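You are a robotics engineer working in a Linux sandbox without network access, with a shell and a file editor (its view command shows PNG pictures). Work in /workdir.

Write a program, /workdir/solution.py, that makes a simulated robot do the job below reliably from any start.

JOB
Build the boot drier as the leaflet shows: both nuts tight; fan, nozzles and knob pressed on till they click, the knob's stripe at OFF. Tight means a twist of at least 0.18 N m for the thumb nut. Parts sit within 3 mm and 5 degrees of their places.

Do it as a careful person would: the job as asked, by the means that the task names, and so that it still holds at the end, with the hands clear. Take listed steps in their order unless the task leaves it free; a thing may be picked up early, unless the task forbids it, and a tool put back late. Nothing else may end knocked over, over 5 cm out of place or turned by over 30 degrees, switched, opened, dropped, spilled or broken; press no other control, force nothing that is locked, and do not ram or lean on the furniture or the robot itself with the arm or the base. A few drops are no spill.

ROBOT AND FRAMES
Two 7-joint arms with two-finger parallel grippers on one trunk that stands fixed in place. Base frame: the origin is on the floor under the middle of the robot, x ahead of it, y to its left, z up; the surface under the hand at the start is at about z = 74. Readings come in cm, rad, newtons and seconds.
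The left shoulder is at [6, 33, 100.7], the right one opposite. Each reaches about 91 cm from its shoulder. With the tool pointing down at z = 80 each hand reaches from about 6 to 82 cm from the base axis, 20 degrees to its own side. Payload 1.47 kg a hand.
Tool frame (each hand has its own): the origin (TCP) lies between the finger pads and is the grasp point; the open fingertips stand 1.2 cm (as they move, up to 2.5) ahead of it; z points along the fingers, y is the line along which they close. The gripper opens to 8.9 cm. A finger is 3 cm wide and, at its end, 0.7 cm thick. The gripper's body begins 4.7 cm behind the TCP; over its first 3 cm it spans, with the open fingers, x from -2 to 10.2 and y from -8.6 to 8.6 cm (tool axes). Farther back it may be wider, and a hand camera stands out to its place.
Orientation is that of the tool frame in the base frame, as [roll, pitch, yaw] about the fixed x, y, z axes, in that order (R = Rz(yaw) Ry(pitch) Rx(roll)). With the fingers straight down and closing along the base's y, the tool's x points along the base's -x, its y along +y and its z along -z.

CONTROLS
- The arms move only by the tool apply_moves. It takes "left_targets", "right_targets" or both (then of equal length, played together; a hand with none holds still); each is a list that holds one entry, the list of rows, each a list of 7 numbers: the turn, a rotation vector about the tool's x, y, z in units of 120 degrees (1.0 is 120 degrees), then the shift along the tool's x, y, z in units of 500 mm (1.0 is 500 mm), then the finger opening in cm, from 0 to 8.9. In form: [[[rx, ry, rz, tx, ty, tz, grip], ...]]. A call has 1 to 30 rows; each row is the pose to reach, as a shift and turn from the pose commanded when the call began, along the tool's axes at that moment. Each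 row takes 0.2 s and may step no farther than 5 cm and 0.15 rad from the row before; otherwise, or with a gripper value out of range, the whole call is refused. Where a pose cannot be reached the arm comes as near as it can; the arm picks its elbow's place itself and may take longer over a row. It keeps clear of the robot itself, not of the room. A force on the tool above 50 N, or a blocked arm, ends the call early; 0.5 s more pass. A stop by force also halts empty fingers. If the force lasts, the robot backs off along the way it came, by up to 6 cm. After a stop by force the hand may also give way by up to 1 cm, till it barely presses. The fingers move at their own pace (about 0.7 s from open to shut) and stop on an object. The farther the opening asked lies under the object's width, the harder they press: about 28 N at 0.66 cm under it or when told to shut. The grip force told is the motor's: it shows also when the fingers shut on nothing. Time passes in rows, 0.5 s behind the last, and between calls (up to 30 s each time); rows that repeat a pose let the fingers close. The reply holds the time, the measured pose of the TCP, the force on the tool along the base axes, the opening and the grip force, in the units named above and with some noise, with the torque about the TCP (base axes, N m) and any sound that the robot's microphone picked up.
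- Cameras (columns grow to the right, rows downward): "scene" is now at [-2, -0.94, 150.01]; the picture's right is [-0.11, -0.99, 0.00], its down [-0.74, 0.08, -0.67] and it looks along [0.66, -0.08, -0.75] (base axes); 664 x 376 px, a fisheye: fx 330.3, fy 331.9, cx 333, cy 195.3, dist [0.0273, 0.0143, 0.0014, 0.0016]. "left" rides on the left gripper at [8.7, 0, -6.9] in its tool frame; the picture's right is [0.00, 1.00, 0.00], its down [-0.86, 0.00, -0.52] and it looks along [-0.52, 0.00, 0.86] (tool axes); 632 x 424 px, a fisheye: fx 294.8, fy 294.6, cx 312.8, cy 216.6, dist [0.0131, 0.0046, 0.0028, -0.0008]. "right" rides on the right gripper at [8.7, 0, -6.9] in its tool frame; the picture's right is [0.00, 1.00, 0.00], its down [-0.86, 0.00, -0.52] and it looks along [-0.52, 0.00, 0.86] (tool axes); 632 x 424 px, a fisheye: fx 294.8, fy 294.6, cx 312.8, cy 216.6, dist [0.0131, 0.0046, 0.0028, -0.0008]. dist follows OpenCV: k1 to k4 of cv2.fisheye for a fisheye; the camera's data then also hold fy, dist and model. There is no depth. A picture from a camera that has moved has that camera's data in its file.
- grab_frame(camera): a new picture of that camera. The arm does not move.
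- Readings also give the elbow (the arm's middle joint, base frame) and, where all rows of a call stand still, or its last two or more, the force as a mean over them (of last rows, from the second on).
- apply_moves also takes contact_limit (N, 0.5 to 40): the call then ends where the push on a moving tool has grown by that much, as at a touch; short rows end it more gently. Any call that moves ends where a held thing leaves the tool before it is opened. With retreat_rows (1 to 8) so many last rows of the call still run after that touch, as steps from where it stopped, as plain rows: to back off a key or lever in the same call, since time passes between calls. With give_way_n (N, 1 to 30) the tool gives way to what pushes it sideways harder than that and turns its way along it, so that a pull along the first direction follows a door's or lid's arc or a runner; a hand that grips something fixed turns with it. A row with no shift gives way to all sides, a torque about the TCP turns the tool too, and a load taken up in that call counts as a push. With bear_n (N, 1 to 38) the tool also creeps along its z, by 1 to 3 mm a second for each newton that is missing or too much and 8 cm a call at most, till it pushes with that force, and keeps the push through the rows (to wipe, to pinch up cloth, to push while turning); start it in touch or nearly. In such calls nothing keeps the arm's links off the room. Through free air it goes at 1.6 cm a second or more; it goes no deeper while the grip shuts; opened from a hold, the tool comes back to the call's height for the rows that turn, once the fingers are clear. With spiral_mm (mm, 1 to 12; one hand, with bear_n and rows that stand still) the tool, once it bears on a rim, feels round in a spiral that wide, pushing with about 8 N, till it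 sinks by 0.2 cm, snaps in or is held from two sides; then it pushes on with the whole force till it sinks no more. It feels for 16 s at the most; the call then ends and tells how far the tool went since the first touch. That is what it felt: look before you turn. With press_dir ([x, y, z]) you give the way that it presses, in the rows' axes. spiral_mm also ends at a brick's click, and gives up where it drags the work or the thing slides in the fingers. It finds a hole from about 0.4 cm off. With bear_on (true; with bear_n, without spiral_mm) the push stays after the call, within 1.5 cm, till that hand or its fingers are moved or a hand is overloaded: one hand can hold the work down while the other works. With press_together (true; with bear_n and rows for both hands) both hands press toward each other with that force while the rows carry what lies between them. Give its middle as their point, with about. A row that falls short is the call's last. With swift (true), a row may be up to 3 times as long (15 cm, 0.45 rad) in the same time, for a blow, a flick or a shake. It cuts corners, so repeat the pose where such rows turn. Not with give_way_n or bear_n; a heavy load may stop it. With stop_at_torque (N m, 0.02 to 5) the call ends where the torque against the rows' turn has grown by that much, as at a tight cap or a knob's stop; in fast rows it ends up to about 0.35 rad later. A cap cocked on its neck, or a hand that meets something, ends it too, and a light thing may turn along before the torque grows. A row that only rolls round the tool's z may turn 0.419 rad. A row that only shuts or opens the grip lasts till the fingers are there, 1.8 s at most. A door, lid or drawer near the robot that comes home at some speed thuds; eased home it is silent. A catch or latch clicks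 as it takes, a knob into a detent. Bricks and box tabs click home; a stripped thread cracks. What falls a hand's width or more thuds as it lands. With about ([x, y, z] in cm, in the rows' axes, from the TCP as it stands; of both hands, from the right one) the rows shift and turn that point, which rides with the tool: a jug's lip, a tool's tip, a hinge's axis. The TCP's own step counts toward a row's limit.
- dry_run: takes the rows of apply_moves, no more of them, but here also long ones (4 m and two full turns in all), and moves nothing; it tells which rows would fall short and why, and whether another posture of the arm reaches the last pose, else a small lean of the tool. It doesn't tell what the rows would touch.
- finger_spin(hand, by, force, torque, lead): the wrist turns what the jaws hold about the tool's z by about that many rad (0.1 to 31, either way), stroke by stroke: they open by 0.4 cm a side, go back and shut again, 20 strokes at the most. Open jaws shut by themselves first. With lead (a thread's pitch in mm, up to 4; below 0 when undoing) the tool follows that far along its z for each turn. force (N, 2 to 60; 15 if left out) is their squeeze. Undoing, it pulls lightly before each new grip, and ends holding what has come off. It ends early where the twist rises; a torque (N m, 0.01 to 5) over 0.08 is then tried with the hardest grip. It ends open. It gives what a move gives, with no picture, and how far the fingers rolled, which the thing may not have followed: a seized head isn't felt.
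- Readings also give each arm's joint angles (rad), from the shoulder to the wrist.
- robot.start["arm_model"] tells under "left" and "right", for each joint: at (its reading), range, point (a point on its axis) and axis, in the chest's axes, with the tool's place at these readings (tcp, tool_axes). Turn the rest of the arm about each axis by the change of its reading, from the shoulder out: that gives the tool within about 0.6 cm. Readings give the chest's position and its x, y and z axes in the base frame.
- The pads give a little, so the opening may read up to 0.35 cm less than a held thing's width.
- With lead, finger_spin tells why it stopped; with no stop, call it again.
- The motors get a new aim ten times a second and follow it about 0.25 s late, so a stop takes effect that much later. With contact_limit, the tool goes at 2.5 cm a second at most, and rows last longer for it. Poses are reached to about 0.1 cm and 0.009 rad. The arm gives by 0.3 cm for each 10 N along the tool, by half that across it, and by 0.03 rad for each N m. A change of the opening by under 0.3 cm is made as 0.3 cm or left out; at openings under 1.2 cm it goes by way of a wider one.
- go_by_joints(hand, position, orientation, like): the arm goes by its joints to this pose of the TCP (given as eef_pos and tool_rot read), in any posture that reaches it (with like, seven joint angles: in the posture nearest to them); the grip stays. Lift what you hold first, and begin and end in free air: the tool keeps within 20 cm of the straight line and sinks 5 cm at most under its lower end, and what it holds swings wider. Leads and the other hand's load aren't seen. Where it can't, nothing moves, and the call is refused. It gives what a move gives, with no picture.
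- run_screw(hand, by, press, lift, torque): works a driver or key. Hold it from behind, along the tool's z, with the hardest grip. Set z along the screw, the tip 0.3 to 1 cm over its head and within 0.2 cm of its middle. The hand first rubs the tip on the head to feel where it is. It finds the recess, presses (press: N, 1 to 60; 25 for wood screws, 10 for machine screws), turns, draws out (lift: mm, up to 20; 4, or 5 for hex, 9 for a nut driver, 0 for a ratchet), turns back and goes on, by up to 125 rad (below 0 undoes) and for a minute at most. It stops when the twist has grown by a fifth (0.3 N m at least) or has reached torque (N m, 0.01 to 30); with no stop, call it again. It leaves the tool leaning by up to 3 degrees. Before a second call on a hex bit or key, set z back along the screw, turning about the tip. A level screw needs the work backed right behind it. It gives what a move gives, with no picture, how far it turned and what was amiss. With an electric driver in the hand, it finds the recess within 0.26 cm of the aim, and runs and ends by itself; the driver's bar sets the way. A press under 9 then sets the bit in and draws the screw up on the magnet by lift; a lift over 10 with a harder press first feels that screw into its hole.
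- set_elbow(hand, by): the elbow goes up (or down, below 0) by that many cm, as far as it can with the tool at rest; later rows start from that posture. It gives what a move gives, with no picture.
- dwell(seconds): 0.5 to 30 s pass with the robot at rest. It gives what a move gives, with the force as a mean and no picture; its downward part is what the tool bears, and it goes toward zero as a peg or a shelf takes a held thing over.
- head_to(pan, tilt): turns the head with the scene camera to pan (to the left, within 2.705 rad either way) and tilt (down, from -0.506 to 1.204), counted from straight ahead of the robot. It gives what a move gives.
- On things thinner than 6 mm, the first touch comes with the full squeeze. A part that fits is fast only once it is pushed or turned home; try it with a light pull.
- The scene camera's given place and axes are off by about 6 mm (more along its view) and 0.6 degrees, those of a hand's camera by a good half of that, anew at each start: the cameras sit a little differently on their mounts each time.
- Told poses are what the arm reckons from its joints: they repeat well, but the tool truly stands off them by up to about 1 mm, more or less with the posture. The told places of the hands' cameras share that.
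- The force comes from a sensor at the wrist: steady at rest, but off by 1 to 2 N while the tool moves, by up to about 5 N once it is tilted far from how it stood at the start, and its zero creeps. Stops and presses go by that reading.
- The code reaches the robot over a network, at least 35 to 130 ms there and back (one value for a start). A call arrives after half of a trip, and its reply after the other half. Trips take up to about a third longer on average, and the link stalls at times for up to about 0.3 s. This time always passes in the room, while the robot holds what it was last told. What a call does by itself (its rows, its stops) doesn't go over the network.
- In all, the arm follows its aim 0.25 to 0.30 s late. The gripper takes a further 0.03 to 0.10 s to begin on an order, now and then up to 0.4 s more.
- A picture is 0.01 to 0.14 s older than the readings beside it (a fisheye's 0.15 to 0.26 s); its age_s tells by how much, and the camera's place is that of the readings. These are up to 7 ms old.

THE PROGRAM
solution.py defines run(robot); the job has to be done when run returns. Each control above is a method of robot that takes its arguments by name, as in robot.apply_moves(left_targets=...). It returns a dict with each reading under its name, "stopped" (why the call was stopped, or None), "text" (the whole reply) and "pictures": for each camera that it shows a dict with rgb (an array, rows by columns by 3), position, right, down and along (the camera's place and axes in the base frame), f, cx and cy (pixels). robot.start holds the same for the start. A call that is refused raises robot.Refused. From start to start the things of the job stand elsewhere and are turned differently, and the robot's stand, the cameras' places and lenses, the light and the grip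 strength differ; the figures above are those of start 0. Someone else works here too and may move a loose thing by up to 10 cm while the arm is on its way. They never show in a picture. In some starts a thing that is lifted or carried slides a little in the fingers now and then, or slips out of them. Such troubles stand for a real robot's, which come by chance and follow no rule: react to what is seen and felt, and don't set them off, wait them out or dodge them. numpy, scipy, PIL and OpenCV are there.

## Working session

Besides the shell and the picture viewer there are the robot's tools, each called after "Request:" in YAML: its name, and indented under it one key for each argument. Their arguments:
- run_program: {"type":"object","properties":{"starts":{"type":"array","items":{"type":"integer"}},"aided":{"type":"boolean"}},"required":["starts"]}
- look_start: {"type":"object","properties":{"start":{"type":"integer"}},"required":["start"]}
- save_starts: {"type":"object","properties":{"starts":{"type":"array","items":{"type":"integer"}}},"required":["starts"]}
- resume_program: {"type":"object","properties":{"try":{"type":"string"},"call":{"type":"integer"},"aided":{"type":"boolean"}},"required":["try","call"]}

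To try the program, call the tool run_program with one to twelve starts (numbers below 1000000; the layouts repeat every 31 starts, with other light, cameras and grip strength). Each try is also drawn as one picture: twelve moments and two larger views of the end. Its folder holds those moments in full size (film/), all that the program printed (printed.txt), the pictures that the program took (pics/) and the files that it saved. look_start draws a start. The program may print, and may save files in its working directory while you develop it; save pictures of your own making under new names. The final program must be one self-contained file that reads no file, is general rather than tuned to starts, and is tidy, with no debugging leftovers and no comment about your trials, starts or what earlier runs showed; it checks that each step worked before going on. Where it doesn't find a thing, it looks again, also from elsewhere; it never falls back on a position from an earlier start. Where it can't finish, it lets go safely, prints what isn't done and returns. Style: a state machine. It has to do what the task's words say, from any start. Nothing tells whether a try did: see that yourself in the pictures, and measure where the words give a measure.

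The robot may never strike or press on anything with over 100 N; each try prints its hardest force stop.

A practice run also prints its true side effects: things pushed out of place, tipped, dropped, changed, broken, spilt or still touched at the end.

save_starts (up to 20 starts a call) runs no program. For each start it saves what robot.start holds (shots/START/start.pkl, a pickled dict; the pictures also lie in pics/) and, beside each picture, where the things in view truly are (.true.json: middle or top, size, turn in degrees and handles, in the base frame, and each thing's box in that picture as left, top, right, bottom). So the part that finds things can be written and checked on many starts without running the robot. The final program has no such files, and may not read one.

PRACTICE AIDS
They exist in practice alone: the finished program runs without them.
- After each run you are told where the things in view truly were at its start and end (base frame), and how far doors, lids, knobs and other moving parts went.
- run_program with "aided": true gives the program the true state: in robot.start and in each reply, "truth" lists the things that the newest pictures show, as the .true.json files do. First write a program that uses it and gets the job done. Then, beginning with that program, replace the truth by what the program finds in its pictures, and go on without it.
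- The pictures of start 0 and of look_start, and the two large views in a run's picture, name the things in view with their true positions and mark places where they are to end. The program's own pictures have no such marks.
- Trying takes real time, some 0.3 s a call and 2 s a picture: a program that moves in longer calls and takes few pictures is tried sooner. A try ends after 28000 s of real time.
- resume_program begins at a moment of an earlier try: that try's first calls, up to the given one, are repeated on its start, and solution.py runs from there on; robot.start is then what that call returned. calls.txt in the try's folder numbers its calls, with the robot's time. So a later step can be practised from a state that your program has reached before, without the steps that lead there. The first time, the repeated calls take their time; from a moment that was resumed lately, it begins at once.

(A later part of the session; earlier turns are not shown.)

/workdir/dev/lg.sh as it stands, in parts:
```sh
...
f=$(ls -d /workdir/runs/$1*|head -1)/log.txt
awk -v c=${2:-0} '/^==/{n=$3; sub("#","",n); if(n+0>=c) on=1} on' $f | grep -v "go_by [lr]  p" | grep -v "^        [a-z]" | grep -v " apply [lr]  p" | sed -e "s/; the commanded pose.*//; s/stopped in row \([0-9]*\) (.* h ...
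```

```bash
cd /workdir && grep -v "^      #" runs/014_start17/log.txt | grep -v "refit_seat\|confirm\|height\|^        \(long\|short\|nozz\|nut\|knob\)" | sed -n '20,100p' | sed -e "s/; the commanded pose.*//; s/  */ /g; s/ cpu .*//" | cut -c1-190; grep -h "bear_n" runs/014_start{9,17}/log.txt | sed -e "s/; the commanded pose.*//; s/  */ /g; s/the [a-z]* tool went since the first touch/went/" | cut -c1-220; grep -h -A1 "^== insert" runs/014_start{9,17}/log.txt | grep -o "p\[.*w[0-9.]*" | tr '\n' ';'
```

```text
 fan [60.72 -4.7 77.72] tilt 19.6 yaw -66.5 | err [ 0.12 0.1 -0.08] true tilt 21 yaw -145.0
 filter [51.11 24.96 77.13] tilt 0.0 yaw 0.1 | err [ 0.11 -0.04 0.03] true tilt 0 yaw 0.0
 filter [57.62 24.95 77.13] tilt 0.0 yaw -0.0 | err [ 0.12 -0.05 0.03] true tilt 0 yaw 0.0
 slide [0.1s] NONE
== inspect #67 122s
 find_again [3.2s] True moved [-0.12 0.09 0. ] fan [60.6 -4.61 77.72] tilt 21.1 yaw 29.9 | err [-0. 0.19 -0.08] true tilt 21 yaw -145.0
 build_in [0.4s] fan left tool tilt 21/0 from [60.6 -5.23 76.14] to [60.71 -7.55 75.8 ] SEAT width 1.78 open 3.0 holdcost 0.0 hold p [-0. 0. 4.5]
== pick #71 159s
== carry #78 177s
 refit_load [0.5s] sup 0.7 best 0.72 shift [-0.04 -0.03 -0.04] turn [ 0.02 -0.12 0. ] fan [60.67 -7.46 80.94] tilt 0.2 yaw 141.1 | err [-0.03 0.04 -0.06] true tilt 1 yaw -108.0
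 refit_load [1.0s] sup 0.68 best 0.69 shift [-0.01 0. 0. ] turn [ 0.01 -0.14 0. ] fan [60.68 -7.62 79.09] tilt 0.2 yaw 140.9 | err [-0.02 0.08 -0.01] true tilt 1 yaw -108.0
== insert #83 184s
== release #85 188s
== verify #87 190s
== inspect #88 190s
 find_again [1.4s] True moved [-0.1 0.07 -0. ] filter [51.01 25.04 77.13] tilt 180.0 yaw -0.0 | err [0.01 0.04 0.03] true tilt 0 yaw 0.0
== inspect #93 197s
 find_again [2.0s] True moved [-0.13 0.1 0. ] filter [57.5 25.05 77.13] tilt 0.0 yaw -0.2 | err [-0. 0.05 0.03] true tilt 0 yaw 0.0
 build_in [0.7s] filter left tool tilt 0/0 from [57.5 25.05 74.9 ] to [60.05 -1.5 74.88] SEAT width 1.4 open 2.6 holdcost 1.2 hold p [-0. 3.5 5.3]
== pick #97 206s
== carry #103 218s
 refit_load [0.8s] sup 0.63 best 0.64 shift [-0. 0.01 -0.04] turn [0.03 0.06 0.18] filter [60.03 -1.48 84.3 ] tilt 0.1 yaw 95.6 | err [ 0.03 0.02 -0. ] true tilt 0 yaw 95.0
 refit_load [0.8s] sup 0.63 best 0.65 shift [ 0. -0. -0.01] turn [0.02 0.04 0.1 ] filter [60.05 -1.47 82.66] tilt 0.1 yaw 96.1 | err [0.05 0.03 0.06] true tilt 0 yaw 96.0
== insert #110 229s
== release #111 235s
== verify #113 238s
 build_in [0.3s] filter left tool tilt 15/15 from [51.01 25.04 74.9 ] to [ 61.35 -13.81 74.92] SEAT width 1.4 open 2.6 holdcost 1.2 hold p [0. 3.97 5.24]
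== pick #114 238s
== carry #119 248s
 refit_load [1.1s] sup 0.56 best 0.56 shift [-0.05 -0.02 -0.04] turn [-0.03 -0.09 0.09] filter [ 61.3 -13.8 84.34] tilt 0.1 yaw 96.0 | err [0.1 0. 0.04] true tilt 0 yaw -84.0
 refit_load [1.3s] sup 0.56 best 0.57 shift [-0.01 -0.01 -0.01] turn [-0. 0.06 0.04] filter [ 61.24 -13.72 82.64] tilt 0.1 yaw 96.0 | err [ 0.04 -0.02 0.04] true tilt 0 yaw -84.0
== insert #125 257s
== release #126 263s
== verify #128 266s
== inspect #129 266s
 find_again [2.0s] True moved [-0.12 0.15 -0.03] filter [ 61.22 -13.63 77.13] tilt 0.0 yaw 96.3 | err [-0.08 0.17 0.03] true tilt 0 yaw -84.0
 build_in [0.3s] filter right tool tilt 0/0 from [ 61.22 -13.63 74.9 ] to [ 61.33 -13.8 74.88] SEAT width 1.4 open 2.6 holdcost 1.2 hold p [-0. 3.5 5.3]
== pick #135 276s
== carry #141 288s
 refit_load [1.2s] sup 0.47 best 0.48 shift [ 0.02 -0.07 -0.02] turn [-0.06 0.19 -0.2 ] filter [ 61.31 -13.73 84.3 ] tilt 0.3 yaw 96.2 | err [-0.09 0.17 -0. ] true tilt 0 yaw -84.0
 refit_load [1.2s] sup 0.47 best 0.48 shift [ 0.01 -0. -0.01] turn [-0.01 0.08 -0.09] filter [ 61.31 -13.7 82.59] tilt 0.3 yaw 96.4 | err [-0.09 0.1 -0.01] true tilt 0 yaw -84.0
== insert #147 296s
== release #149 303s
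== verify #151 305s
== inspect #152 305s
 find_again [2.4s] True moved [0.18 0. 0.03] filter [ 61.37 -13.62 77.13] tilt 0.0 yaw 96.1 | err [0.07 0.18 0.03] true tilt 0 yaw -84.0
 build_in [0.3s] filter right tool tilt 0/0 from [ 61.37 -13.62 74.9 ] to [ 61.26 -13.67 74.85] SEAT width 1.4 open 2.6 holdcost 1.2 hold p [-0. -3.5 5.3]
== pick #157 313s
== carry #163 326s
 refit_load [1.1s] sup 0.65 best 0.67 shift [-0.06 -0.03 -0.02] turn [-0.02 -0.21 -0.1 ] filter [ 61.21 -13.67 84.25] tilt 0.1 yaw 96.5 | err [-0.09 0.13 -0.05] true tilt 0 yaw -84.0
 refit_load [1.2s] sup 0.64 best 0.66 shift [-0.01 0. -0.01] turn [-0.01 -0.13 -0.05] filter [ 61.24 -13.75 82.62] tilt 0.2 yaw 96.5 | err [-0.06 0.15 0.02] true tilt 0 yaw -84.0
== insert #169 334s
== release #170 340s
== verify #172 343s
== inspect #173 343s
 find_again [1.8s] True moved [ 0.16 -0.09 -0.02] filter [ 61.42 -13.77 77.13] tilt 0.0 yaw -83.8 | err [0.12 0.03 0.03] true tilt 0 yaw -84.0
 build_in [0.3s] filter right tool tilt 0/0 from [ 61.42 -13.77 74.9 ] to [ 61.24 -13.71 74.87] SEAT width 1.4 open 2.6 holdcost 1.2 hold p [-0. -3.5 5.3]
== pick #178 351s
== carry #184 362s
 refit_load [1.1s] sup 0.65 best 0.67 shift [-0.09 -0.02 -0.03] turn [ 0.02 -0.25 -0.19] filter [ 61.17 -13.66 84.3 ] tilt 0.3 yaw 96.4 | err [-0.03 0.14 0. ] true tilt 0 yaw -84.0
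 refit_load [1.2s] sup 0.64 best 0.65 shift [-0.02 0. -0.01] turn [ 0.01 -0.2 -0.06] filter [ 61.18 -13.78 82.65] tilt 0.5 yaw 96.4 | err [-0.02 0.12 0.05] true tilt 0 yaw -84.0
== insert #190 370s
== release #191 376s
== verify #193 378s
== inspect #194 378s
 find_again [1.9s] True moved [ 0.09 0.07 -0.03] filter [ 61.32 -13.63 77.13] tilt 0.0 yaw -83.9 | err [0.02 0.17 0.03] true tilt 0 yaw -84.0
 build_in [0.2s] filter right tool tilt 0/0 from [ 61.32 -13.63 74.9 ] to [ 61.25 -13.71 74.87] SEAT width 1.4 open 2.6 holdcost 1.2 hold p [-0. -3.5 5.3]
== pick #199 386s
== carry #205 398s
 refit_load [1.0s] sup 0.65 best 0.67 shift [-0.11 0.02 -0.03] turn [-0.02 -0.08 -0.04] filter [ 61.11 -13.7 84.32] tilt 0.2 yaw 96.2 | err [-0.09 0.1 0.02] true tilt 0 yaw -84.0
 refit_load [1.0s] sup 0.65 best 0.66 shift [-0.02 0. -0. ] turn [-0.03 -0.16 -0.01] filter [ 61.16 -13.69 82.57] tilt 0.3 yaw 96.1 | err [-0.04 0.11 -0.03] true tilt 0 yaw -84.0
== insert #211 405s
== release #212 412s
== verify #214 414s
== inspect #215 414s
 find_again [1.4s] True moved [ 0.12 0.02 -0.04] filter [ 61.38 -13.64 77.13] tilt 0.0 yaw -83.8 | err [0.08 0.16 0.03] true tilt 0 yaw -84.0
 build_in [0.3s] filter right tool tilt 0/0 from [ 61.38 -13.64 74.9 ] to [ 61.28 -13.67 74.9 ] SEAT width 1.4 open 2.6 holdcost 1.2 hold p [-0. -3.5 5.3]
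== pick #220 422s
== carry #226 432s
 refit_load [0.6s] sup 0.65 best 0.67 shift [-0.14 -0. -0.04] turn [-0. -0.21 -0.06] filter [ 61.16 -13.72 84.37] tilt 0.2 yaw 96.2 | err [-0.04 0.08 0.07] true tilt 0 yaw -84.0
 refit_load [0.6s] sup 0.65 best 0.67 shift [-0.03 0. -0.01] turn [-0. -0.25 -0.03] filter [ 61.24 -13.69 82.62] tilt 0.5 yaw 96.2 | err [-0.06 0.11 0.02] true tilt 0 yaw -84.0
 #46 100s apply l {'bear_n': 25, 'spiral_mm': 3.5} p[55.54 1.6 80.32] F[ 0. 0.6 -0.7] w1.72 {'went': [-0.05, 0.05, -1.12], 'heard': 'snap'} stopped in row 2 (left hand): it sank and bears again, or is held from two sides
 #73 162s apply l {'bear_n': 8, 'spiral_mm': 3.5} p[58.33 7.81 80.16] F[-4.2 2.1 12.5] w1.49 {'went': [-0.83, 0.11, -0.07]} 
 #209 420s apply l {'bear_n': 8, 'spiral_mm': 3.5} p[58.06 8.01 80.06] F[-1.2 -1.9 7.3] w1.45 {'went': [-0.38, 0.17, -0.1]} 
 #471 903s apply l {'bear_n': 8, 'spiral_mm': 3.5} p[57.83 7.96 80.14] F[-5.6 -5.8 8.7] w1.45 {'went': [-0.39, 0.04, -0.08]} 
 #85 188s apply l {'bear_n': 25, 'spiral_mm': 3.5} p[60.68 -7.62 80.22] F[-0.7 0.7 -0.7] w1.73 {'went': [-0.01, 0.06, -1.07], 'heard': 'snap'} stopped in row 2 (left hand): it sank and bears again, or is held from two si
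 #149 303s apply r {'bear_n': 8, 'spiral_mm': 3.5} p[ 57.66 -14.02 80.15] F[ 0. -0.1 0.2] w1.4 {'went': [0.01, 0.08, -4.5]} stopped in row 2 (right hand): it sank and bears again, or is held from two sides
 #297 554s apply r {'bear_n': 8, 'spiral_mm': 3.5} p[ 64.56 -13.52 80.18] F[ 0.1 -0.8 -0.8] w1.4 {'went': [-0.31, -0.17, -0.01]} stopped in row 2 (right hand): it sank and bears again, or is held from two sides
 #464 854s apply r {'bear_n': 8, 'spiral_mm': 3.5} p[ 57.63 -14.15 82.23] F[0.1 0.5 0.2] w1.4 {'went': [-0.02, 0.08, -2.54]} stopped in row 2 (right hand): it sank and bears again, or is held from two sides
 #465 858s apply r {'bear_n': 8, 'spiral_mm': 3.5} p[ 57.68 -14.16 81. ] F[-0.4 -0.4 1.3] w1.4 {'went': [-0.07, -0.09, -1.1]} stopped in row 2 (right hand): it sank and bears again, or is held from two sides
 #466 865s apply r {'bear_n': 8, 'spiral_mm': 3.5} p[ 57.59 -14.21 81.01] F[-0.8 2.2 0.4] w1.4 {'went': [-0.19, -0.07, 0.03]} stopped in row 2 (right hand): it sank and bears again, or is held from two sides
 #495 933s apply r {'bear_n': 8, 'spiral_mm': 3.5} p[ 57.11 -14.38 80.2 ] F[-3.9 -3.2 13.1] w1.44 {'went': [-0.38, -0.13, -0.23]} 
 #543 1048s apply r {'bear_n': 8, 'spiral_mm': 3.5} p[ 56.88 -14.67 80.12] F[ 3.1 -0.1 6.3] w1.4 {'went': [-0.42, -0.23, -0.06]} 
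p[55.56  1.58 81.38] F[-0.2  0.3  0.2] w1.72  stopped in row 2 (left hand): the force on the tool changed by as much as was asked; the commanded pose now lies on the row;p[59.12  7.7  84.77] F[ 0.2  0.5 -0.1] w1.39  stopped in row 4 (left hand): the force on the tool changed by as much as was asked; the commanded pose now lies on the row;p[58.52  7.74 80.3 ] F[0.3 0.3 0.4] w1.39  stopped in row 29 (left hand): the force on the tool changed by as much as was asked; the commanded pose now lies on the row;p[58.44  7.79 80.24] F[0.2 0.8 0.4] w1.39  stopped in row 29 (left hand): the force on the tool changed by as much as was asked; the commanded pose now lies on the row;p[58.47  7.84 80.24] F[0.5 0.5 0.6] w1.39  stopped in row 29 (left hand): the force on the tool changed by as much as was asked; the commanded pose now lies on the row;p[58.41  7.81 80.2 ] F[0.2 0.5 0.2] w1.39  stopped in row 29 (left hand): the force on the tool changed by as much as was asked; the commanded pose now lies on the row;p[58.4   7.84 84.7 ] F[-0.1  0.1  0.2] w1.39  stopped in row 4 (left hand): the force on the tool changed by as much as was asked; the commanded pose now lies on the row;p[58.07  7.99 80.31] F[0.2 0.5 0.9] w1.39  stopped in row 28 (left hand): the force on the tool changed by as much as was asked; the commanded pose now lies on the row;p[58.15  7.98 80.19] F[0.5 0.4 0.7] w1.39  stopped in row 29 (left hand): the force on the tool changed by as much as was asked; the commanded pose now lies on the row;p[58.08  7.95 80.2 ] F[0.3 0.6 0.6] w1.39  stopped in row 29 (left hand): the force on the tool changed by as much as was asked; the commanded pose now lies on the row;p[58.1   7.98 80.18] F[0.5 0.3 0.7] w1.39  stopped in row 29 (left hand): the force on the tool changed by as much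 as was asked; the commanded pose now lies on the row;p[58.2   7.93 80.22] F[0.3 0.7 0.7] w1.39  stopped in row 29 (left hand): the force on the tool changed by as much as was asked; the commanded pose now lies on the row;p[58.14  7.9  80.25] F[0.2 0.9 1. ] w1.39  stopped in row 28 (left hand): the force on the tool changed by as much as was asked; the commanded pose now lies on the row;p[58.14  7.91 80.16] F[0.9 0.3 0.7] w1.39  stopped in row 29 (left hand): the force on the tool changed by as much as was asked; the commanded pose now lies on the row;p[58.    7.93 80.3 ] F[0.2 0.5 0.2] w1.39  stopped in row 28 (left hand): the force on the tool changed by as much as was asked; the commanded pose now lies on the row;p[58.17  7.93 80.15] F[0.3 0.5 0.7] w1.39  stopped in row 29 (left hand): the force on the tool changed by as much as was asked; the commanded pose now lies on the row;p[58.05  7.86 80.3 ] F[0.3 0.4 0.9] w1.39  stopped in row 28 (left hand): the force on the tool changed by as much as was asked; the commanded pose now lies on the row;p[58.16  7.84 84.75] F[0.2 0.5 0.1] w1.39  stopped in row 4 (left hand): the force on the tool changed by as much as was asked; the commanded pose now lies on the row;p[57.8   7.92 80.23] F[0.1 1.2 0.8] w1.39  stopped in row 29 (left hand): the force on the tool changed by as much as was asked; the commanded pose now lies on the row;p[57.77  7.95 80.23] F[0.3 0.4 0.6] w1.39  stopped in row 29 (left hand): the force on the tool changed by as much as was asked; the commanded pose now lies on the row;p[57.69  7.96 80.19] F[0.5 0.6 0.3] w1.39  stopped in row 29 (left hand): the force on the tool changed by as much as was asked; the commanded pose now lies on the row;p[57.62  7.95 80.31] F[0.2 0.6 1. ] w1.39  stopped in row 28 (left hand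): the force on the tool changed by as much as was asked; the commanded pose now lies on the row;p[57.77  8.   80.23] F[0.4 0.5 0.5] w1.39  stopped in row 29 (left hand): the force on the tool changed by as much as was asked; the commanded pose now lies on the row;p[57.77  7.97 80.17] F[0.5 0.5 0.5] w1.39  stopped in row 29 (left hand): the force on the tool changed by as much as was asked; the commanded pose now lies on the row;p[57.66  7.99 80.18] F[0.4 0.5 0.9] w1.39  stopped in row 29 (left hand): the force on the tool changed by as much as was asked; the commanded pose now lies on the row;p[60.67 -7.68 81.33] F[0.  0.4 0. ] w1.73  stopped in row 3 (left hand): the force on the tool changed by as much as was asked; the commanded pose now lies on the row;p[56.6  -1.83 80.17] F[0.7 0.5 0.1] w1.4  stopped in row 29 (left hand): the force on the tool changed by as much as was asked; the commanded pose now lies on the row;p[ 57.41 -14.18  80.14] F[1.1 0.5 0.6] w1.4  stopped in row 29 (left hand): the force on the tool changed by as much as was asked; the commanded pose now lies on the row;p[ 57.68 -14.12  84.81] F[-0.3  0.1 -0.6] w1.4  stopped in row 3 (right hand): the force on the tool changed by as much as was asked; the commanded pose now lies on the row;p[ 64.79 -13.32  80.15] F[ 0.6  0.2 -0.4] w1.4  stopped in row 28 (right hand): the force on the tool changed by as much as was asked; the commanded pose now lies on the row;p[ 64.84 -13.35  80.18] F[ 0.4  0.  -0.2] w1.4  stopped in row 29 (right hand): the force on the tool changed by as much as was asked; the commanded pose now lies on the row;p[ 64.87 -13.27  80.17] F[ 0.2  0.  -0.5] w1.4  stopped in row 29 (right hand): the force on the tool changed by as much as was asked; the commanded pose now lies on the row;p[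 64.79 -13.31  80.24] F[ 0.3  0.1 -0.4] w1.4  stopped in row 28 (right hand): the force on the tool changed by as much as was asked; the commanded pose now lies on the row;p[ 64.8  -13.33  80.21] F[0.2 0.3 0.1] w1.4  stopped in row 29 (right hand): the force on the tool changed by as much as was asked; the commanded pose now lies on the row;p[ 64.91 -13.29  80.13] F[ 0.2  0.2 -0.4] w1.4  stopped in row 29 (right hand): the force on the tool changed by as much as was asked; the commanded pose now lies on the row;p[ 64.84 -13.35  84.7 ] F[-0.1 -0.5 -0.8] w1.4  stopped in row 4 (right hand): the force on the tool changed by as much as was asked; the commanded pose now lies on the row;p[ 64.57 -13.58  80.21] F[ 0.3 -0.1 -0.4] w1.4  stopped in row 29 (right hand): the force on the tool changed by as much as was asked; the commanded pose now lies on the row;p[ 64.47 -13.57  80.18] F[ 0.4  0.2 -0.5] w1.4  stopped in row 29 (right hand): the force on the tool changed by as much as was asked; the commanded pose now lies on the row;p[ 64.52 -13.58  80.14] F[ 0.5  0.4 -0.9] w1.4  stopped in row 28 (right hand): the force on the tool changed by as much as was asked; the commanded pose now lies on the row;p[ 57.53 -14.26  80.17] F[ 0.5 -0.1 -0.1] w1.4  stopped in row 29 (right hand): the force on the tool changed by as much as was asked; the commanded pose now lies on the row;p[ 57.58 -14.23  80.19] F[ 0.3  0.2 -0.1] w1.4  stopped in row 29 (right hand): the force on the tool changed by as much as was asked; the commanded pose now lies on the row;p[ 57.55 -14.27  84.9 ] F[-0.1  0.1  0.3] w1.4  stopped in row 3 (right hand): the force on the tool changed by as much as was asked; the commanded pose now lies on the row;p[ 57.58 -14.24  80.04] F[ 0.3  0.3 -0.5] w1.4  stopped in row 28 (right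 hand): the force on the tool changed by as much as was asked; the commanded pose now lies on the row;p[ 57.51 -14.3   80.52] F[ 0.4  0.4 -0.6] w1.4  stopped in row 27 (right hand): the force on the tool changed by as much as was asked; the commanded pose now lies on the row;p[ 57.25 -14.43  83.62] F[ 1.9  0.4 -1.7] w1.4  stopped in row 9 (right hand): the force on the tool changed by as much as was asked; the commanded pose now lies on the row;
```

```bash
cd /workdir && ls -la . src dev && wc -l src/* && cat src/00_head* src/10_shape* src/15_parts*
```

```text
.:
total 44
drwxr-xr-x  9 agent agent 4096 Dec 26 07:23 .
drwxr-xr-x 22 root  root  4096 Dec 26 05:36 ..
drwxr-xr-x  3 agent agent 4096 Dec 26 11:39 dev
drwxr-xr-x  3 agent agent 4096 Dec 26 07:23 old
drwxr-xr-x  2 agent agent 4096 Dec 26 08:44 pics
drwxr-xr-x 43 agent agent 4096 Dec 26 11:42 runs
drwxr-xr-x 33 agent agent 4096 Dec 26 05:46 shots
-rw-r--r--  1 agent agent  500 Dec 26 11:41 solution.py
drwxr-xr-x  2 agent agent 4096 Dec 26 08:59 src
drwxr-xr-x  3 agent agent 4096 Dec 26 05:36 start0

dev:
total 748
drwxr-xr-x 3 agent agent   4096 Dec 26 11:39 .
drwxr-xr-x 9 agent agent   4096 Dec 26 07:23 ..
-rw-r--r-- 1 agent agent    190 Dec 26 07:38 all2.sh
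-rw-r--r-- 1 agent agent    269 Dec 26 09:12 allplan.sh
-rw-r--r-- 1 agent agent    834 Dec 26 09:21 build.py
-rw-r--r-- 1 agent agent   2421 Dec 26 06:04 cam.py
-rw-r--r-- 1 agent agent   1322 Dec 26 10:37 close.py
-rw-r--r-- 1 agent agent 533081 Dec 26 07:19 col.pkl
-rw-r--r-- 1 agent agent   3495 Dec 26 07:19 col.py
-rw-r--r-- 1 agent agent   1333 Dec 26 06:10 e1.py
-rw-r--r-- 1 agent agent    951 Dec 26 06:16 e2.py
-rw-r--r-- 1 agent agent    492 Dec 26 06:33 e3.py
-rw-r--r-- 1 agent agent   3118 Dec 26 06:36 e4.py
-rw-r--r-- 1 agent agent   3876 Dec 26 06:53 e5.py
-rw-r--r-- 1 agent agent   5923 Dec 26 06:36 exp.py
-rw-r--r-- 1 agent agent   3603 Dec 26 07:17 fingers.py
drwxr-xr-x 2 agent agent   4096 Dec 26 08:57 found
-rw-r--r-- 1 agent agent    392 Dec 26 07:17 fpar.pkl
-rw-r--r-- 1 agent agent    357 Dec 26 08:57 ground.py
-rw-r--r-- 1 agent agent   6907 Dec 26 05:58 head.py
-rw-r--r-- 1 agent agent   5552 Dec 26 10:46 hooks.py
-rw-r--r-- 1 agent agent    657 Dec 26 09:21 hooks2.py
-rw-r--r-- 1 agent agent   3777 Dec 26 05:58 kin.py
-rwxr-xr-x 1 agent agent    564 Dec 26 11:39 lg.sh
-rw-r--r-- 1 agent agent   4284 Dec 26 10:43 lib.py
-rw-r--r-- 1 agent agent   1883 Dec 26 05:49 lib0.py
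-rw-r--r-- 1 agent agent     13 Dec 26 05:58 lib1.py
-rw-r--r-- 1 agent agent   1234 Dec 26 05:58 lib2.py
-rw-r--r-- 1 agent agent    457 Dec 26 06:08 m0.pkl
-rw-r--r-- 1 agent agent   1084 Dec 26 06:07 m11.pkl
-rw-r--r-- 1 agent agent   2345 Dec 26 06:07 m_base.py
-rw-r--r-- 1 agent agent   1735 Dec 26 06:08 m_small.py
-rw-r--r-- 1 agent agent   3783 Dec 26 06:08 m_small2.py
-rw-r--r-- 1 agent agent   4955 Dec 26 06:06 meas.py
-rwxr-xr-x 1 agent agent    177 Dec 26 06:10 mk.sh
-rw-r--r-- 1 agent agent    457 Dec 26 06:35 mont.py
-rw-r--r-- 1 agent agent   4669 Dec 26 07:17 mounts.pkl
-rw-r--r-- 1 agent agent    200 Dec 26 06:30 ov.py
-rw-r--r-- 1 agent agent   5143 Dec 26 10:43 plan.py
-rw-r--r-- 1 agent agent    238 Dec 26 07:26 show.py
-rw-r--r-- 1 agent agent    197 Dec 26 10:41 sub.py
-rw-r--r-- 1 agent agent   1111 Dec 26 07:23 t1.py
-rw-r--r-- 1 agent agent    258 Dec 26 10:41 t2.py
-rw-r--r-- 1 agent agent    664 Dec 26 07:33 t3.py
-rw-r--r-- 1 agent agent    301 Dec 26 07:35 t4.py
-rw-r--r-- 1 agent agent   1430 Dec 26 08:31 t5.py
-rw-r--r-- 1 agent agent    305 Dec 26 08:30 t6.py
-rw-r--r-- 1 agent agent    419 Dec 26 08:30 t7.py
-rw-r--r-- 1 agent agent   1230 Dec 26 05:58 t_kin.py
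-rw-r--r-- 1 agent agent   1062 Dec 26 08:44 top.py

src:
total 116
drwxr-xr-x 2 agent agent  4096 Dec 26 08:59 .
drwxr-xr-x 9 agent agent  4096 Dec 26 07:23 ..
-rw-r--r-- 1 agent agent  3081 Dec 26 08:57 00_head.py
-rw-r--r-- 1 agent agent 10784 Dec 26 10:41 10_shape.py
-rw-r--r-- 1 agent agent  3587 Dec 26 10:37 15_parts.py
-rw-r--r-- 1 agent agent  5586 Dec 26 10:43 20_view.py
-rw-r--r-- 1 agent agent  4984 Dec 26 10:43 30_fit.py
-rw-r--r-- 1 agent agent 15721 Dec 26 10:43 40_find.py
-rw-r--r-- 1 agent agent  4000 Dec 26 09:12 50_kin.py
-rw-r--r-- 1 agent agent  5114 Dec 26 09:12 55_holds.py
-rw-r--r-- 1 agent agent  6496 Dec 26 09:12 60_site.py
-rw-r--r-- 1 agent agent 14134 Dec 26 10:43 65_plan.py
-rw-r--r-- 1 agent agent  3955 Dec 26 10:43 70_arm.py
-rw-r--r-- 1 agent agent 15505 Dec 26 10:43 80_job.py
  103 src/00_head.py
  204 src/10_shape.py
   64 src/15_parts.py
  105 src/20_view.py
   85 src/30_fit.py
  266 src/40_find.py
   67 src/50_kin.py
   79 src/55_holds.py
  123 src/60_site.py
  217 src/65_plan.py
   87 src/70_arm.py
  319 src/80_job.py
 1719 total
"""Builds the boot drier: fan, filters, cover, nuts, knob, long tubes, short tubes, nozzles.

Lengths are in cm, angles in rad, forces in N. Every part is found in the hand cameras' pictures by
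fitting its shape, and every step is a state that checks its own result before the next one begins.
"""
import collections
import functools
import itertools

import cv2
import numpy as np
from scipy import ndimage
from scipy.spatial.transform import Rotation

UP = np.array([0.0, 0.0, 1.0])
HANDS = ("left", "right")
CHANCE = np.random.default_rng(1)


# ---------------------------------------------------------------- geometry

def unit(v):
    v = np.asarray(v, float)
    return v / (np.linalg.norm(v, axis=-1, keepdims=True) + 1e-12)


def turn(vector):
    vector = np.array(vector, float)
    return Rotation.from_rotvec(vector.reshape(-1, 3)).as_matrix().reshape(vector.shape + (3,))


def turn_vector(R):
    return Rotation.from_matrix(np.array(R).reshape(-1, 3, 3)).as_rotvec().reshape(R.shape[:-1])


def turn_onto(a, b):
    """The smallest turn that takes direction a to direction b."""
    axis = np.cross(a, b) + 1e-7 * np.cross(a, [0.6, 0.7, 0.39])
    return turn(unit(axis * 1e6) * angle_between(a, b)[..., None])


def angle_between(a, b):
    return np.arctan2(np.linalg.norm(np.cross(a, b), axis=-1), np.sum(np.multiply(a, b), axis=-1))


class Pose:
    """A place and three axes, or an array of them; poses chain with @."""

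    def __init__(self, p=(0, 0, 0), R=np.eye(3)):
        p, R = np.array(p, float), np.array(R, float)
        many = np.broadcast_shapes(p.shape[:-1], R.shape[:-2])
        self.p, self.R = np.broadcast_to(p, many + (3,)), np.broadcast_to(R, many + (3, 3))

    def __matmul__(self, other):
        return Pose((self.R @ other.p[..., None])[..., 0] + self.p, self.R @ other.R)

    def __getitem__(self, index):
        return Pose(self.p[index], self.R[index])

    def __len__(self):
        return len(self.p)

    def flat(self):
        return Pose(self.p.reshape(-1, 3), self.R.reshape(-1, 3, 3))

    def inverse(self):
        return Pose(-(self.p[..., None, :] @ self.R)[..., 0, :], np.swapaxes(self.R, -1, -2))

    def out(self, points):
        points = np.asarray(points, float)
        return points @ np.swapaxes(self.R, -1, -2) + (self.p if points.ndim == 1 else self.p[..., None, :])

    def into(self, points):
        return (np.asarray(points, float) - self.p) @ self.R

    def shifted(self, shift):
        return Pose(self.p + shift, self.R)

    def backed(self, distance):
        return self.shifted(-np.asarray(distance)[..., None] * self.z)

    @property
    def z(self):
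        return self.R[..., 2]

    @property
    def yaw(self):
        return np.arctan2(self.R[..., 1, 0], self.R[..., 0, 0])


def level(p, yaw=0.0):
    return Pose(p, turn(np.multiply.outer(yaw, UP)))


def joined(poses):
    poses = [pose.flat() for pose in poses]
    return Pose(np.concatenate([pose.p for pose in poses]), np.concatenate([pose.R for pose in poses]))


def circle(n):
    return np.arange(n) * 2 * np.pi / n


# What a surface or a pixel can look like. GLOW is orange or brass so bright that they can't be told apart.
PAINTS = WOOD, PALE, ORANGE, BRASS, GLOW, TEAL, GREEN, WHITE, GREY, DARK, NONE = range(11)


def spread(length, pitch):
    """Evenly spaced shares of a length, about a pitch apart, as a column."""
    n = max(1, round(length / pitch))
    return (np.arange(n)[:, None] + 0.5) / n


class Shape:
    """A solid of boxes and turned bodies, with points on its skin and the edges that a camera can see on it.

    A box is (paint, x, y, half x, half y, bottom, top), a turned body (paint, x, y, [(radius, z), ...]),
    and a ring (x, y, radius, z, facing) is the rim of a hole in a face that looks up (1) or down (-1).
    A vague body is a turned one that takes up room but has no edges of its own, such as a wreath of blades.
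    """

    def __init__(self, boxes=(), turned=(), rings=(), vague=(), pitch=0.3):
        self.boxes = np.array([(x, y, (a + b) / 2, hx, hy, (b - a) / 2)
                               for _, x, y, hx, hy, a, b in boxes]).reshape(-1, 6)
        cones = np.array([(x, y, r, a, s, b, paint) for paint, x, y, line in [*turned, *vague]
                          for (r, a), (s, b) in zip(line, line[1:]) if b > a]).reshape(-1, 7)
        x, y, r, a, s, b = cones.T[:6]
        self.cones = cones[:len(cones) - len(vague)]
        self.rods = np.stack([x, y, (a + b) / 2, np.minimum(r, s), np.maximum(r, s), (b - a) / 2], 1)
        self.pitch, self.runs, self.patches, self.pieces = pitch, [], [], []
        for (paint, *_), box in zip(boxes, self.boxes):
            self.add_box(paint, box[:3], box[3:])
            self.pieces.append((paint, np.concatenate([run[0] for run in self.runs[-12:]])))
        for body in [*turned, *vague]:
            paint, x, y, line = body
            self.add_turned(paint, x, y, np.array([(0, line[0][1]), *line, (0, line[-1][1])], float))
            self.pieces.append((paint, np.concatenate([run[0] for run in self.runs[-len(line):]])))
            if body in vague:
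                del self.runs[-len(line):]
        for x, y, r, z, facing in rings:
            self.add_circle(NONE, x, y, r, z, (0, facing), (0, facing))
        self.points, self.along, self.face_a, self.face_b, self.paint = map(np.concatenate, zip(*self.runs))
        self.sharp = ((self.face_a * self.face_b).sum(1) < 0.6) | (self.paint == NONE)
        self.middle = (self.points.min(0) + self.points.max(0)) / 2
        self.radius = np.linalg.norm(self.points - self.middle, axis=1).max()
        self.skin = np.concatenate(self.patches + [self.points[::2]])

    def probes(self):
        """Points about the middle: on the skin, with weights above 0, and just clear of it, with weights below 0."""
        inner = CHANCE.choice(self.skin, 100)
        outer = CHANCE.choice(self.skin, 2000) + 1.2 * unit(CHANCE.normal(size=(2000, 3)))
        outer = outer[self.distance(outer) > 0.9][:100]
        return np.vstack([inner, outer]) - self.middle, np.r_[np.full(100, 0.01), np.full(len(outer), -0.5 / len(outer))]

    def add_run(self, paint, *columns):
        n = len(columns[0])
        self.runs.append([np.broadcast_to(c, (n, 3)) for c in columns] + [np.full(n, paint)])

    def add_box(self, paint, middle, half):
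        for k, side in itertools.product(range(3), (-1, 1)):
            along, a, b = np.roll(np.eye(3), -k, axis=0) * [[1], [side], [1]]
            for c in (b, -b):
                shares = 2 * spread(2 * half[k], self.pitch) - 1
                self.add_run(paint, middle + (a + c + shares * along) * half, along, a, c)
            s, t = (2 * spread(2 * half @ e, 4 * self.pitch) - 1 for e in (along, b))
            self.patches.append((middle + (a + s[:, None] * along + t * b) * half).reshape(-1, 3))

    def add_turned(self, paint, x, y, line):
        normals = unit(np.diff(line, axis=0))[:, ::-1] * [1, -1]
        for (r, z), below, above in zip(line[1:-1], normals, normals[1:]):
            self.add_circle(paint, x, y, r, z, below, above)
        for a, b in zip(line, line[1:]):
            for r, z in a + (b - a) * spread(np.linalg.norm(b - a), 4 * self.pitch):
                t = circle(max(3, round(1.6 * r / self.pitch)))
                self.patches.append((x, y, z) + r * np.stack([np.cos(t), np.sin(t), 0 * t], 1))

    def add_circle(self, paint, x, y, r, z, below, above):
        t = circle(max(16, round(2 * np.pi * r / self.pitch)))
        out = np.stack([np.cos(t), np.sin(t), 0 * t], 1)
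        self.add_run(paint, (x, y, z) + r * out, np.cross(UP, out),
                     below[0] * out + below[1] * UP, above[0] * out + above[1] * UP)

    def distance(self, points):
        """Signed distance of points from the surface."""
        x, y, z = np.moveaxis(points, -1, 0)
        best = np.full(x.shape, np.inf)
        for cx, cy, cz, hx, hy, hz in self.boxes:
            a, b, c = np.abs(x - cx) - hx, np.abs(y - cy) - hy, np.abs(z - cz) - hz
            beyond = np.sqrt(np.maximum(a, 0) ** 2 + np.maximum(b, 0) ** 2 + np.maximum(c, 0) ** 2)
            best = np.minimum(best, beyond + np.minimum(np.maximum(np.maximum(a, b), c), 0))
        for cx, cy, cz, _, r, hz in self.rods:
            a, c = np.sqrt((x - cx) ** 2 + (y - cy) ** 2) - r, np.abs(z - cz) - hz
            beyond = np.sqrt(np.maximum(a, 0) ** 2 + np.maximum(c, 0) ** 2)
            best = np.minimum(best, beyond + np.minimum(np.maximum(a, c), 0))
        return best

    def hides(self, points, eye, grow=0.0):
        """Which points this solid, grown by so much, hides from the eye."""
        d = (eye - points + 1e-9)[:, None]
        o = points[:, None] - self.boxes[:, :3]
        mid, half = -o / d, np.maximum(self.boxes[:, 3:] + grow, 0) / np.abs(d)
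        hidden = (np.maximum((mid - half).max(-1), 0) < np.minimum((mid + half).min(-1), 1)).any(1)
        o = points[:, None] - self.rods[:, :3]
        dd = (d[..., :2] ** 2).sum(-1)
        mid = -(o[..., :2] * d[..., :2]).sum(-1) / dd
        half = mid ** 2 - ((o[..., :2] ** 2).sum(-1) - np.maximum(self.rods[:, 3] + grow, 0) ** 2) / dd
        half = np.sqrt(np.maximum(half, 0))
        z_mid, z_half = -o[..., 2] / d[..., 2], (self.rods[:, 5] + grow / 3) / np.abs(d[..., 2])
        enter, leave = np.maximum(mid - half, z_mid - z_half), np.minimum(mid + half, z_mid + z_half)
        return hidden | (np.maximum(enter, 0) < np.minimum(leave, 1)).any(1)

    def edges(self, eye):
        """Points on the visible edges, their directions, the way out of the outline (none on creases), their paints."""
        sight = unit(eye - self.points)
        a, b = (self.face_a * sight).sum(1), (self.face_b * sight).sum(1)
        outline = (a > 0) != (b > 0)
        keep = outline | ((a > 0.08) & (b > 0.08) & self.sharp)
        outward = (self.face_a + self.face_b) * outline[:, None]
        found = [(self.points[keep], self.along[keep], outward[keep], self.paint[keep])]
        for x, y, r, low, s, high, paint in self.cones:
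            e = eye - (x, y, low)
            cosine = (r + (s - r) / (high - low) * e[2]) / (np.hypot(e[0], e[1]) + 1e-9)
            shares = spread(np.hypot(high - low, s - r), self.pitch)
            for side in (-1, 1) if abs(cosine) < 0.97 else ():
                t = np.arctan2(e[1], e[0]) + side * np.arccos(cosine)
                out, each = np.array([np.cos(t), np.sin(t), 0]), np.ones_like(shares)
                run, normal = (s - r) * out + (high - low) * UP, (high - low) * out - (s - r) * UP
                found.append(((x, y, low) + r * out + shares * run, each * unit(run), each * unit(normal),
                              np.full(len(shares), int(paint))))
        points, along, outward, paint = map(np.concatenate, zip(*found))
        seen = ~self.hides(points, eye, -0.06)
        return points[seen], along[seen], outward[seen], paint[seen]


class Thing:
    """A shape at a pose."""

    def __init__(self, kind, pose, shape=None):
        self.kind, self.pose, self.shape = kind, pose, shape or SHAPES[kind]

    @property
    def middle(self):
        return self.pose.out(self.shape.middle)

    @property
    def skin(self):
        return self.pose.out(self.shape.skin)

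    def at(self, pose):
        return Thing(self.kind, pose, self.shape)

    def distance(self, points):
        return self.shape.distance(self.pose.into(points))

    def hides(self, points, eye, grow=0.0):
        sight = eye - points
        share = np.clip(((self.middle - points) * sight).sum(1) / (sight ** 2).sum(1), 0, 1)
        near = np.linalg.norm(points + share[:, None] * sight - self.middle, axis=1) < self.shape.radius + 1
        if near.any():
            near[near] = self.shape.hides(self.pose.into(points[near]), self.pose.into(eye), grow)
        return near


# ---------------------------------------------------------------- the gripper

WIDE = 8.9


def tip_ahead(opening):
    """How far the fingertips stand ahead of the TCP; they swing forward as they close."""
    return np.sqrt(5.5 ** 2 - (opening / 2 - 0.89) ** 2) - 3.0


@functools.lru_cache(maxsize=None)
def gripper_shape(opening):
    """Fingers, links and body, without the camera and the wrist."""
    tip, side = tip_ahead(opening), opening / 2
    boxes = [(NONE, 0, 0, 2.5, 5.1, -9, -4.7), (NONE, 0, 0, 3.7, 5.0, -15.5, -9), (NONE, -4.6, 0, 1.3, 1.8, -11.9, -8)]
    for s in (-1, 1):
        boxes += [(NONE, 0, s * (side + 0.38), 1.5, 0.38, tip - 1.3, tip),
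                  (NONE, 0, s * (side + 0.55), 1.5, 0.55, tip - 4.2, tip - 1.3),
                  (NONE, 0, s * (side + 0.8), 1.45, 0.8, tip - 7.5, tip - 4.2),
                  (NONE, 0, s * (side + 1.9), 0.75, 0.8, tip - 7.5, tip - 4.3),
                  (NONE, 0, s * (side + 3.4), 0.75, 0.9, tip - 8.6, tip - 5.7)]
    return Shape(boxes, pitch=0.4)


class FingerOutline:
    """The outline that the wide open fingers show to their own camera."""

    LINES = [((-1.4, 0, -0.155), (1.3, 0, -0.132)), ((-1.5, 0.054, -0.2), (-1.5, 0.047, -3.3)),
             ((1.3, 0.27, 0.106), (1.3, 0.62, 0.106)), ((1.3, 0.913, -0.15), (1.3, 0.915, -1.4)),
             ((1.3, 1.012, -1.9), (1.3, 1.021, -3.6))]

    def __init__(self, opening, eye):
        self.middle, points, along = eye, [], []
        for (a, b), side in itertools.product(np.array(self.LINES), ([1, 1, 1], [1, -1, 1])):
            shares = spread(np.linalg.norm(b - a), 0.1)
            points.append((a + (b - a) * shares + (0, opening / 2, tip_ahead(opening))) * side)
            along.append(np.ones_like(shares) * unit(b - a) * side)
        self.points, self.along = np.concatenate(points), np.concatenate(along)

    def edges(self, eye):
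        return self.points, self.along, 0 * self.along, np.full(len(self.points), NONE)


# ---------------------------------------------------------------- the parts
# The base's x runs along its length and its y away from the timer panel; a part's z points up as it is built in.

TABLE = 74.0
LEVELS = TABLE + np.array([0.0, 0.9, 1.7])
RIM, DECK = 5.6, 6.05
STUDS = [(-9.8, 0.0), (9.8, 0.0)]
SLOTS = [-6.2, 6.2]
TIMER = (7.0, -10.2)
BACK_SOCKETS = [(-5.0, 4.2), (5.0, 4.2)]
FRONT_SOCKETS = [(-5.0, -4.2), (5.0, -4.2)]
LENGTH = {"long tube": 15.2, "short tube": 10.2}
SPIGOT = 1.2


def tube_shape(paint, length):
    return Shape(turned=[(paint, 0, 0, [(1.27, 0), (1.39, 0.3), (1.39, length - SPIGOT)]),
                         (DARK, 0, 0, [(1.0, length - SPIGOT), (1.0, length)])], pitch=0.25)


def cover_solids(z):
    sockets = BACK_SOCKETS + FRONT_SOCKETS
    return ([(DARK, 0, 0, 11.5, 7.5, z, z + 0.45), (DARK, 0, 0, 2.1, 0.65, z + 0.45, z + 2.55)],
            [(DARK, *at, [(1.78, z + 0.45), (1.78, z + 2.9)]) for at in sockets],
            [(*at, 1.41, z + 2.9, 1) for at in sockets] + [(*at, 0.33, z + 0.45, 1) for at in STUDS])


def base_shape(covered):
    boxes = [(TEAL, 0, -10, 11.5, 2.5, 0, 3.85)]
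    turned = [(GREY, *TIMER, [(0.26, 3.85), (0.26, 4.9)])] + [(GREY, *at, [(0.28, RIM), (0.28, 7.6)]) for at in STUDS]
    if covered:
        lid = cover_solids(RIM)
        return Shape(boxes + [(WHITE, 0, 0, 11.5, 7.5, 0, RIM)] + lid[0], turned + lid[1], lid[2], pitch=0.35)
    boxes += [(WHITE, 0, 0, 11.5, 7.5, 0, 0.9)]
    boxes += [box for s in (-1, 1) for box in ((WHITE, 0, s * 7.3, 11.5, 0.2, 0, RIM), (WHITE, s * 11.3, 0, 0.2, 7.5, 0, RIM))]
    boxes += [(WHITE, x + d, y, 0.17, 0.5, 0.9, 4.5) for x in SLOTS for d in (-0.92, 0.92) for y in (-6.7, 6.7)]
    turned += [(GREY, 0, 0, [(2.0, 0.9), (2.0, 1.78)]), (GREY, 0, 0, [(0.26, 1.78), (0.26, 2.55)])]
    return Shape(boxes, turned + [(WHITE, *at, [(0.8, 0.9), (0.8, RIM)]) for at in STUDS], pitch=0.4)


SHAPES = {
    "base": base_shape(False),
    "covered base": base_shape(True),
    "cover": Shape(*cover_solids(0), pitch=0.35),
    "fan": Shape(turned=[(ORANGE, 0, 0, [(3.8, 0), (3.8, 0.22)]), (ORANGE, 0, 0, [(0.89, 0.22), (0.89, 3.4)])],
                 rings=[(0, 0, 0.28, 3.4, 1)], vague=[(ORANGE, 0, 0, [(3.75, 0.3), (3.65, 1.8)])], pitch=0.2),
    "filter": Shape([(GREEN, 0, 0, 0.7, 7.05, 0, 4.45)] + [(DARK, x, 0, 0.01, 5.85, 0.73, 3.73) for x in (-0.7, 0.7)],
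                    pitch=0.25),
    "nut": Shape(turned=[(BRASS, 0, 0, [(0.7, 0), (0.7, 0.5)]), (BRASS, 0, 0, [(1.27, 0.5), (1.27, 1.5)])],
                 rings=[(0, 0, 0.29, 1.5, 1), (0, 0, 0.29, 0, -1)], pitch=0.15),
    "knob": Shape([(WHITE, -0.61, 0, 0.67, 0.17, 1.9, 2.01)], [(DARK, 0, 0, [(1.38, 0), (1.28, 2.0)])], pitch=0.15),
    "long tube": tube_shape(TEAL, LENGTH["long tube"]),
    "short tube": tube_shape(WHITE, LENGTH["short tube"]),
    "nozzle": Shape(turned=[(ORANGE, 0, 0, [(1.6, 0), (1.6, 1.2), (1.8, 1.8), (1.8, 3.83), (1.4, 4.52), (0.7, 4.8)])],
                    rings=[(0, 0, 1.07, 0, -1)], pitch=0.2),
    "tube board": Shape([(WOOD, 0, 0, 16, 12, 0, 0.9), (WOOD, 8.3, 4, 6.8, 7, 0.9, 2.7)],
                        rings=[(x, y, 1.45, 2.7, 1) for x in (4.5, 11.5) for y in (0.5, 7.5)], pitch=0.5),
    "cover board": Shape([(WOOD, 0, 0, 16, 13, 0, 0.9)] + [(WOOD, 7.5, y, 6.5, 0.45, 0.9, 1.7) for y in (-7.3, 7.3)]
                         + [(WOOD, x + d, 4, 0.15, 3, 0.9, 1.9) for x in (-5, -11.5) for d in (-0.9, 0.9)], pitch=0.5),
}
BASES = ("base", "covered base")
BOARDS = {"tube board": 0, "cover board": 57}  # about how far to the left of the tube board each one lies
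```

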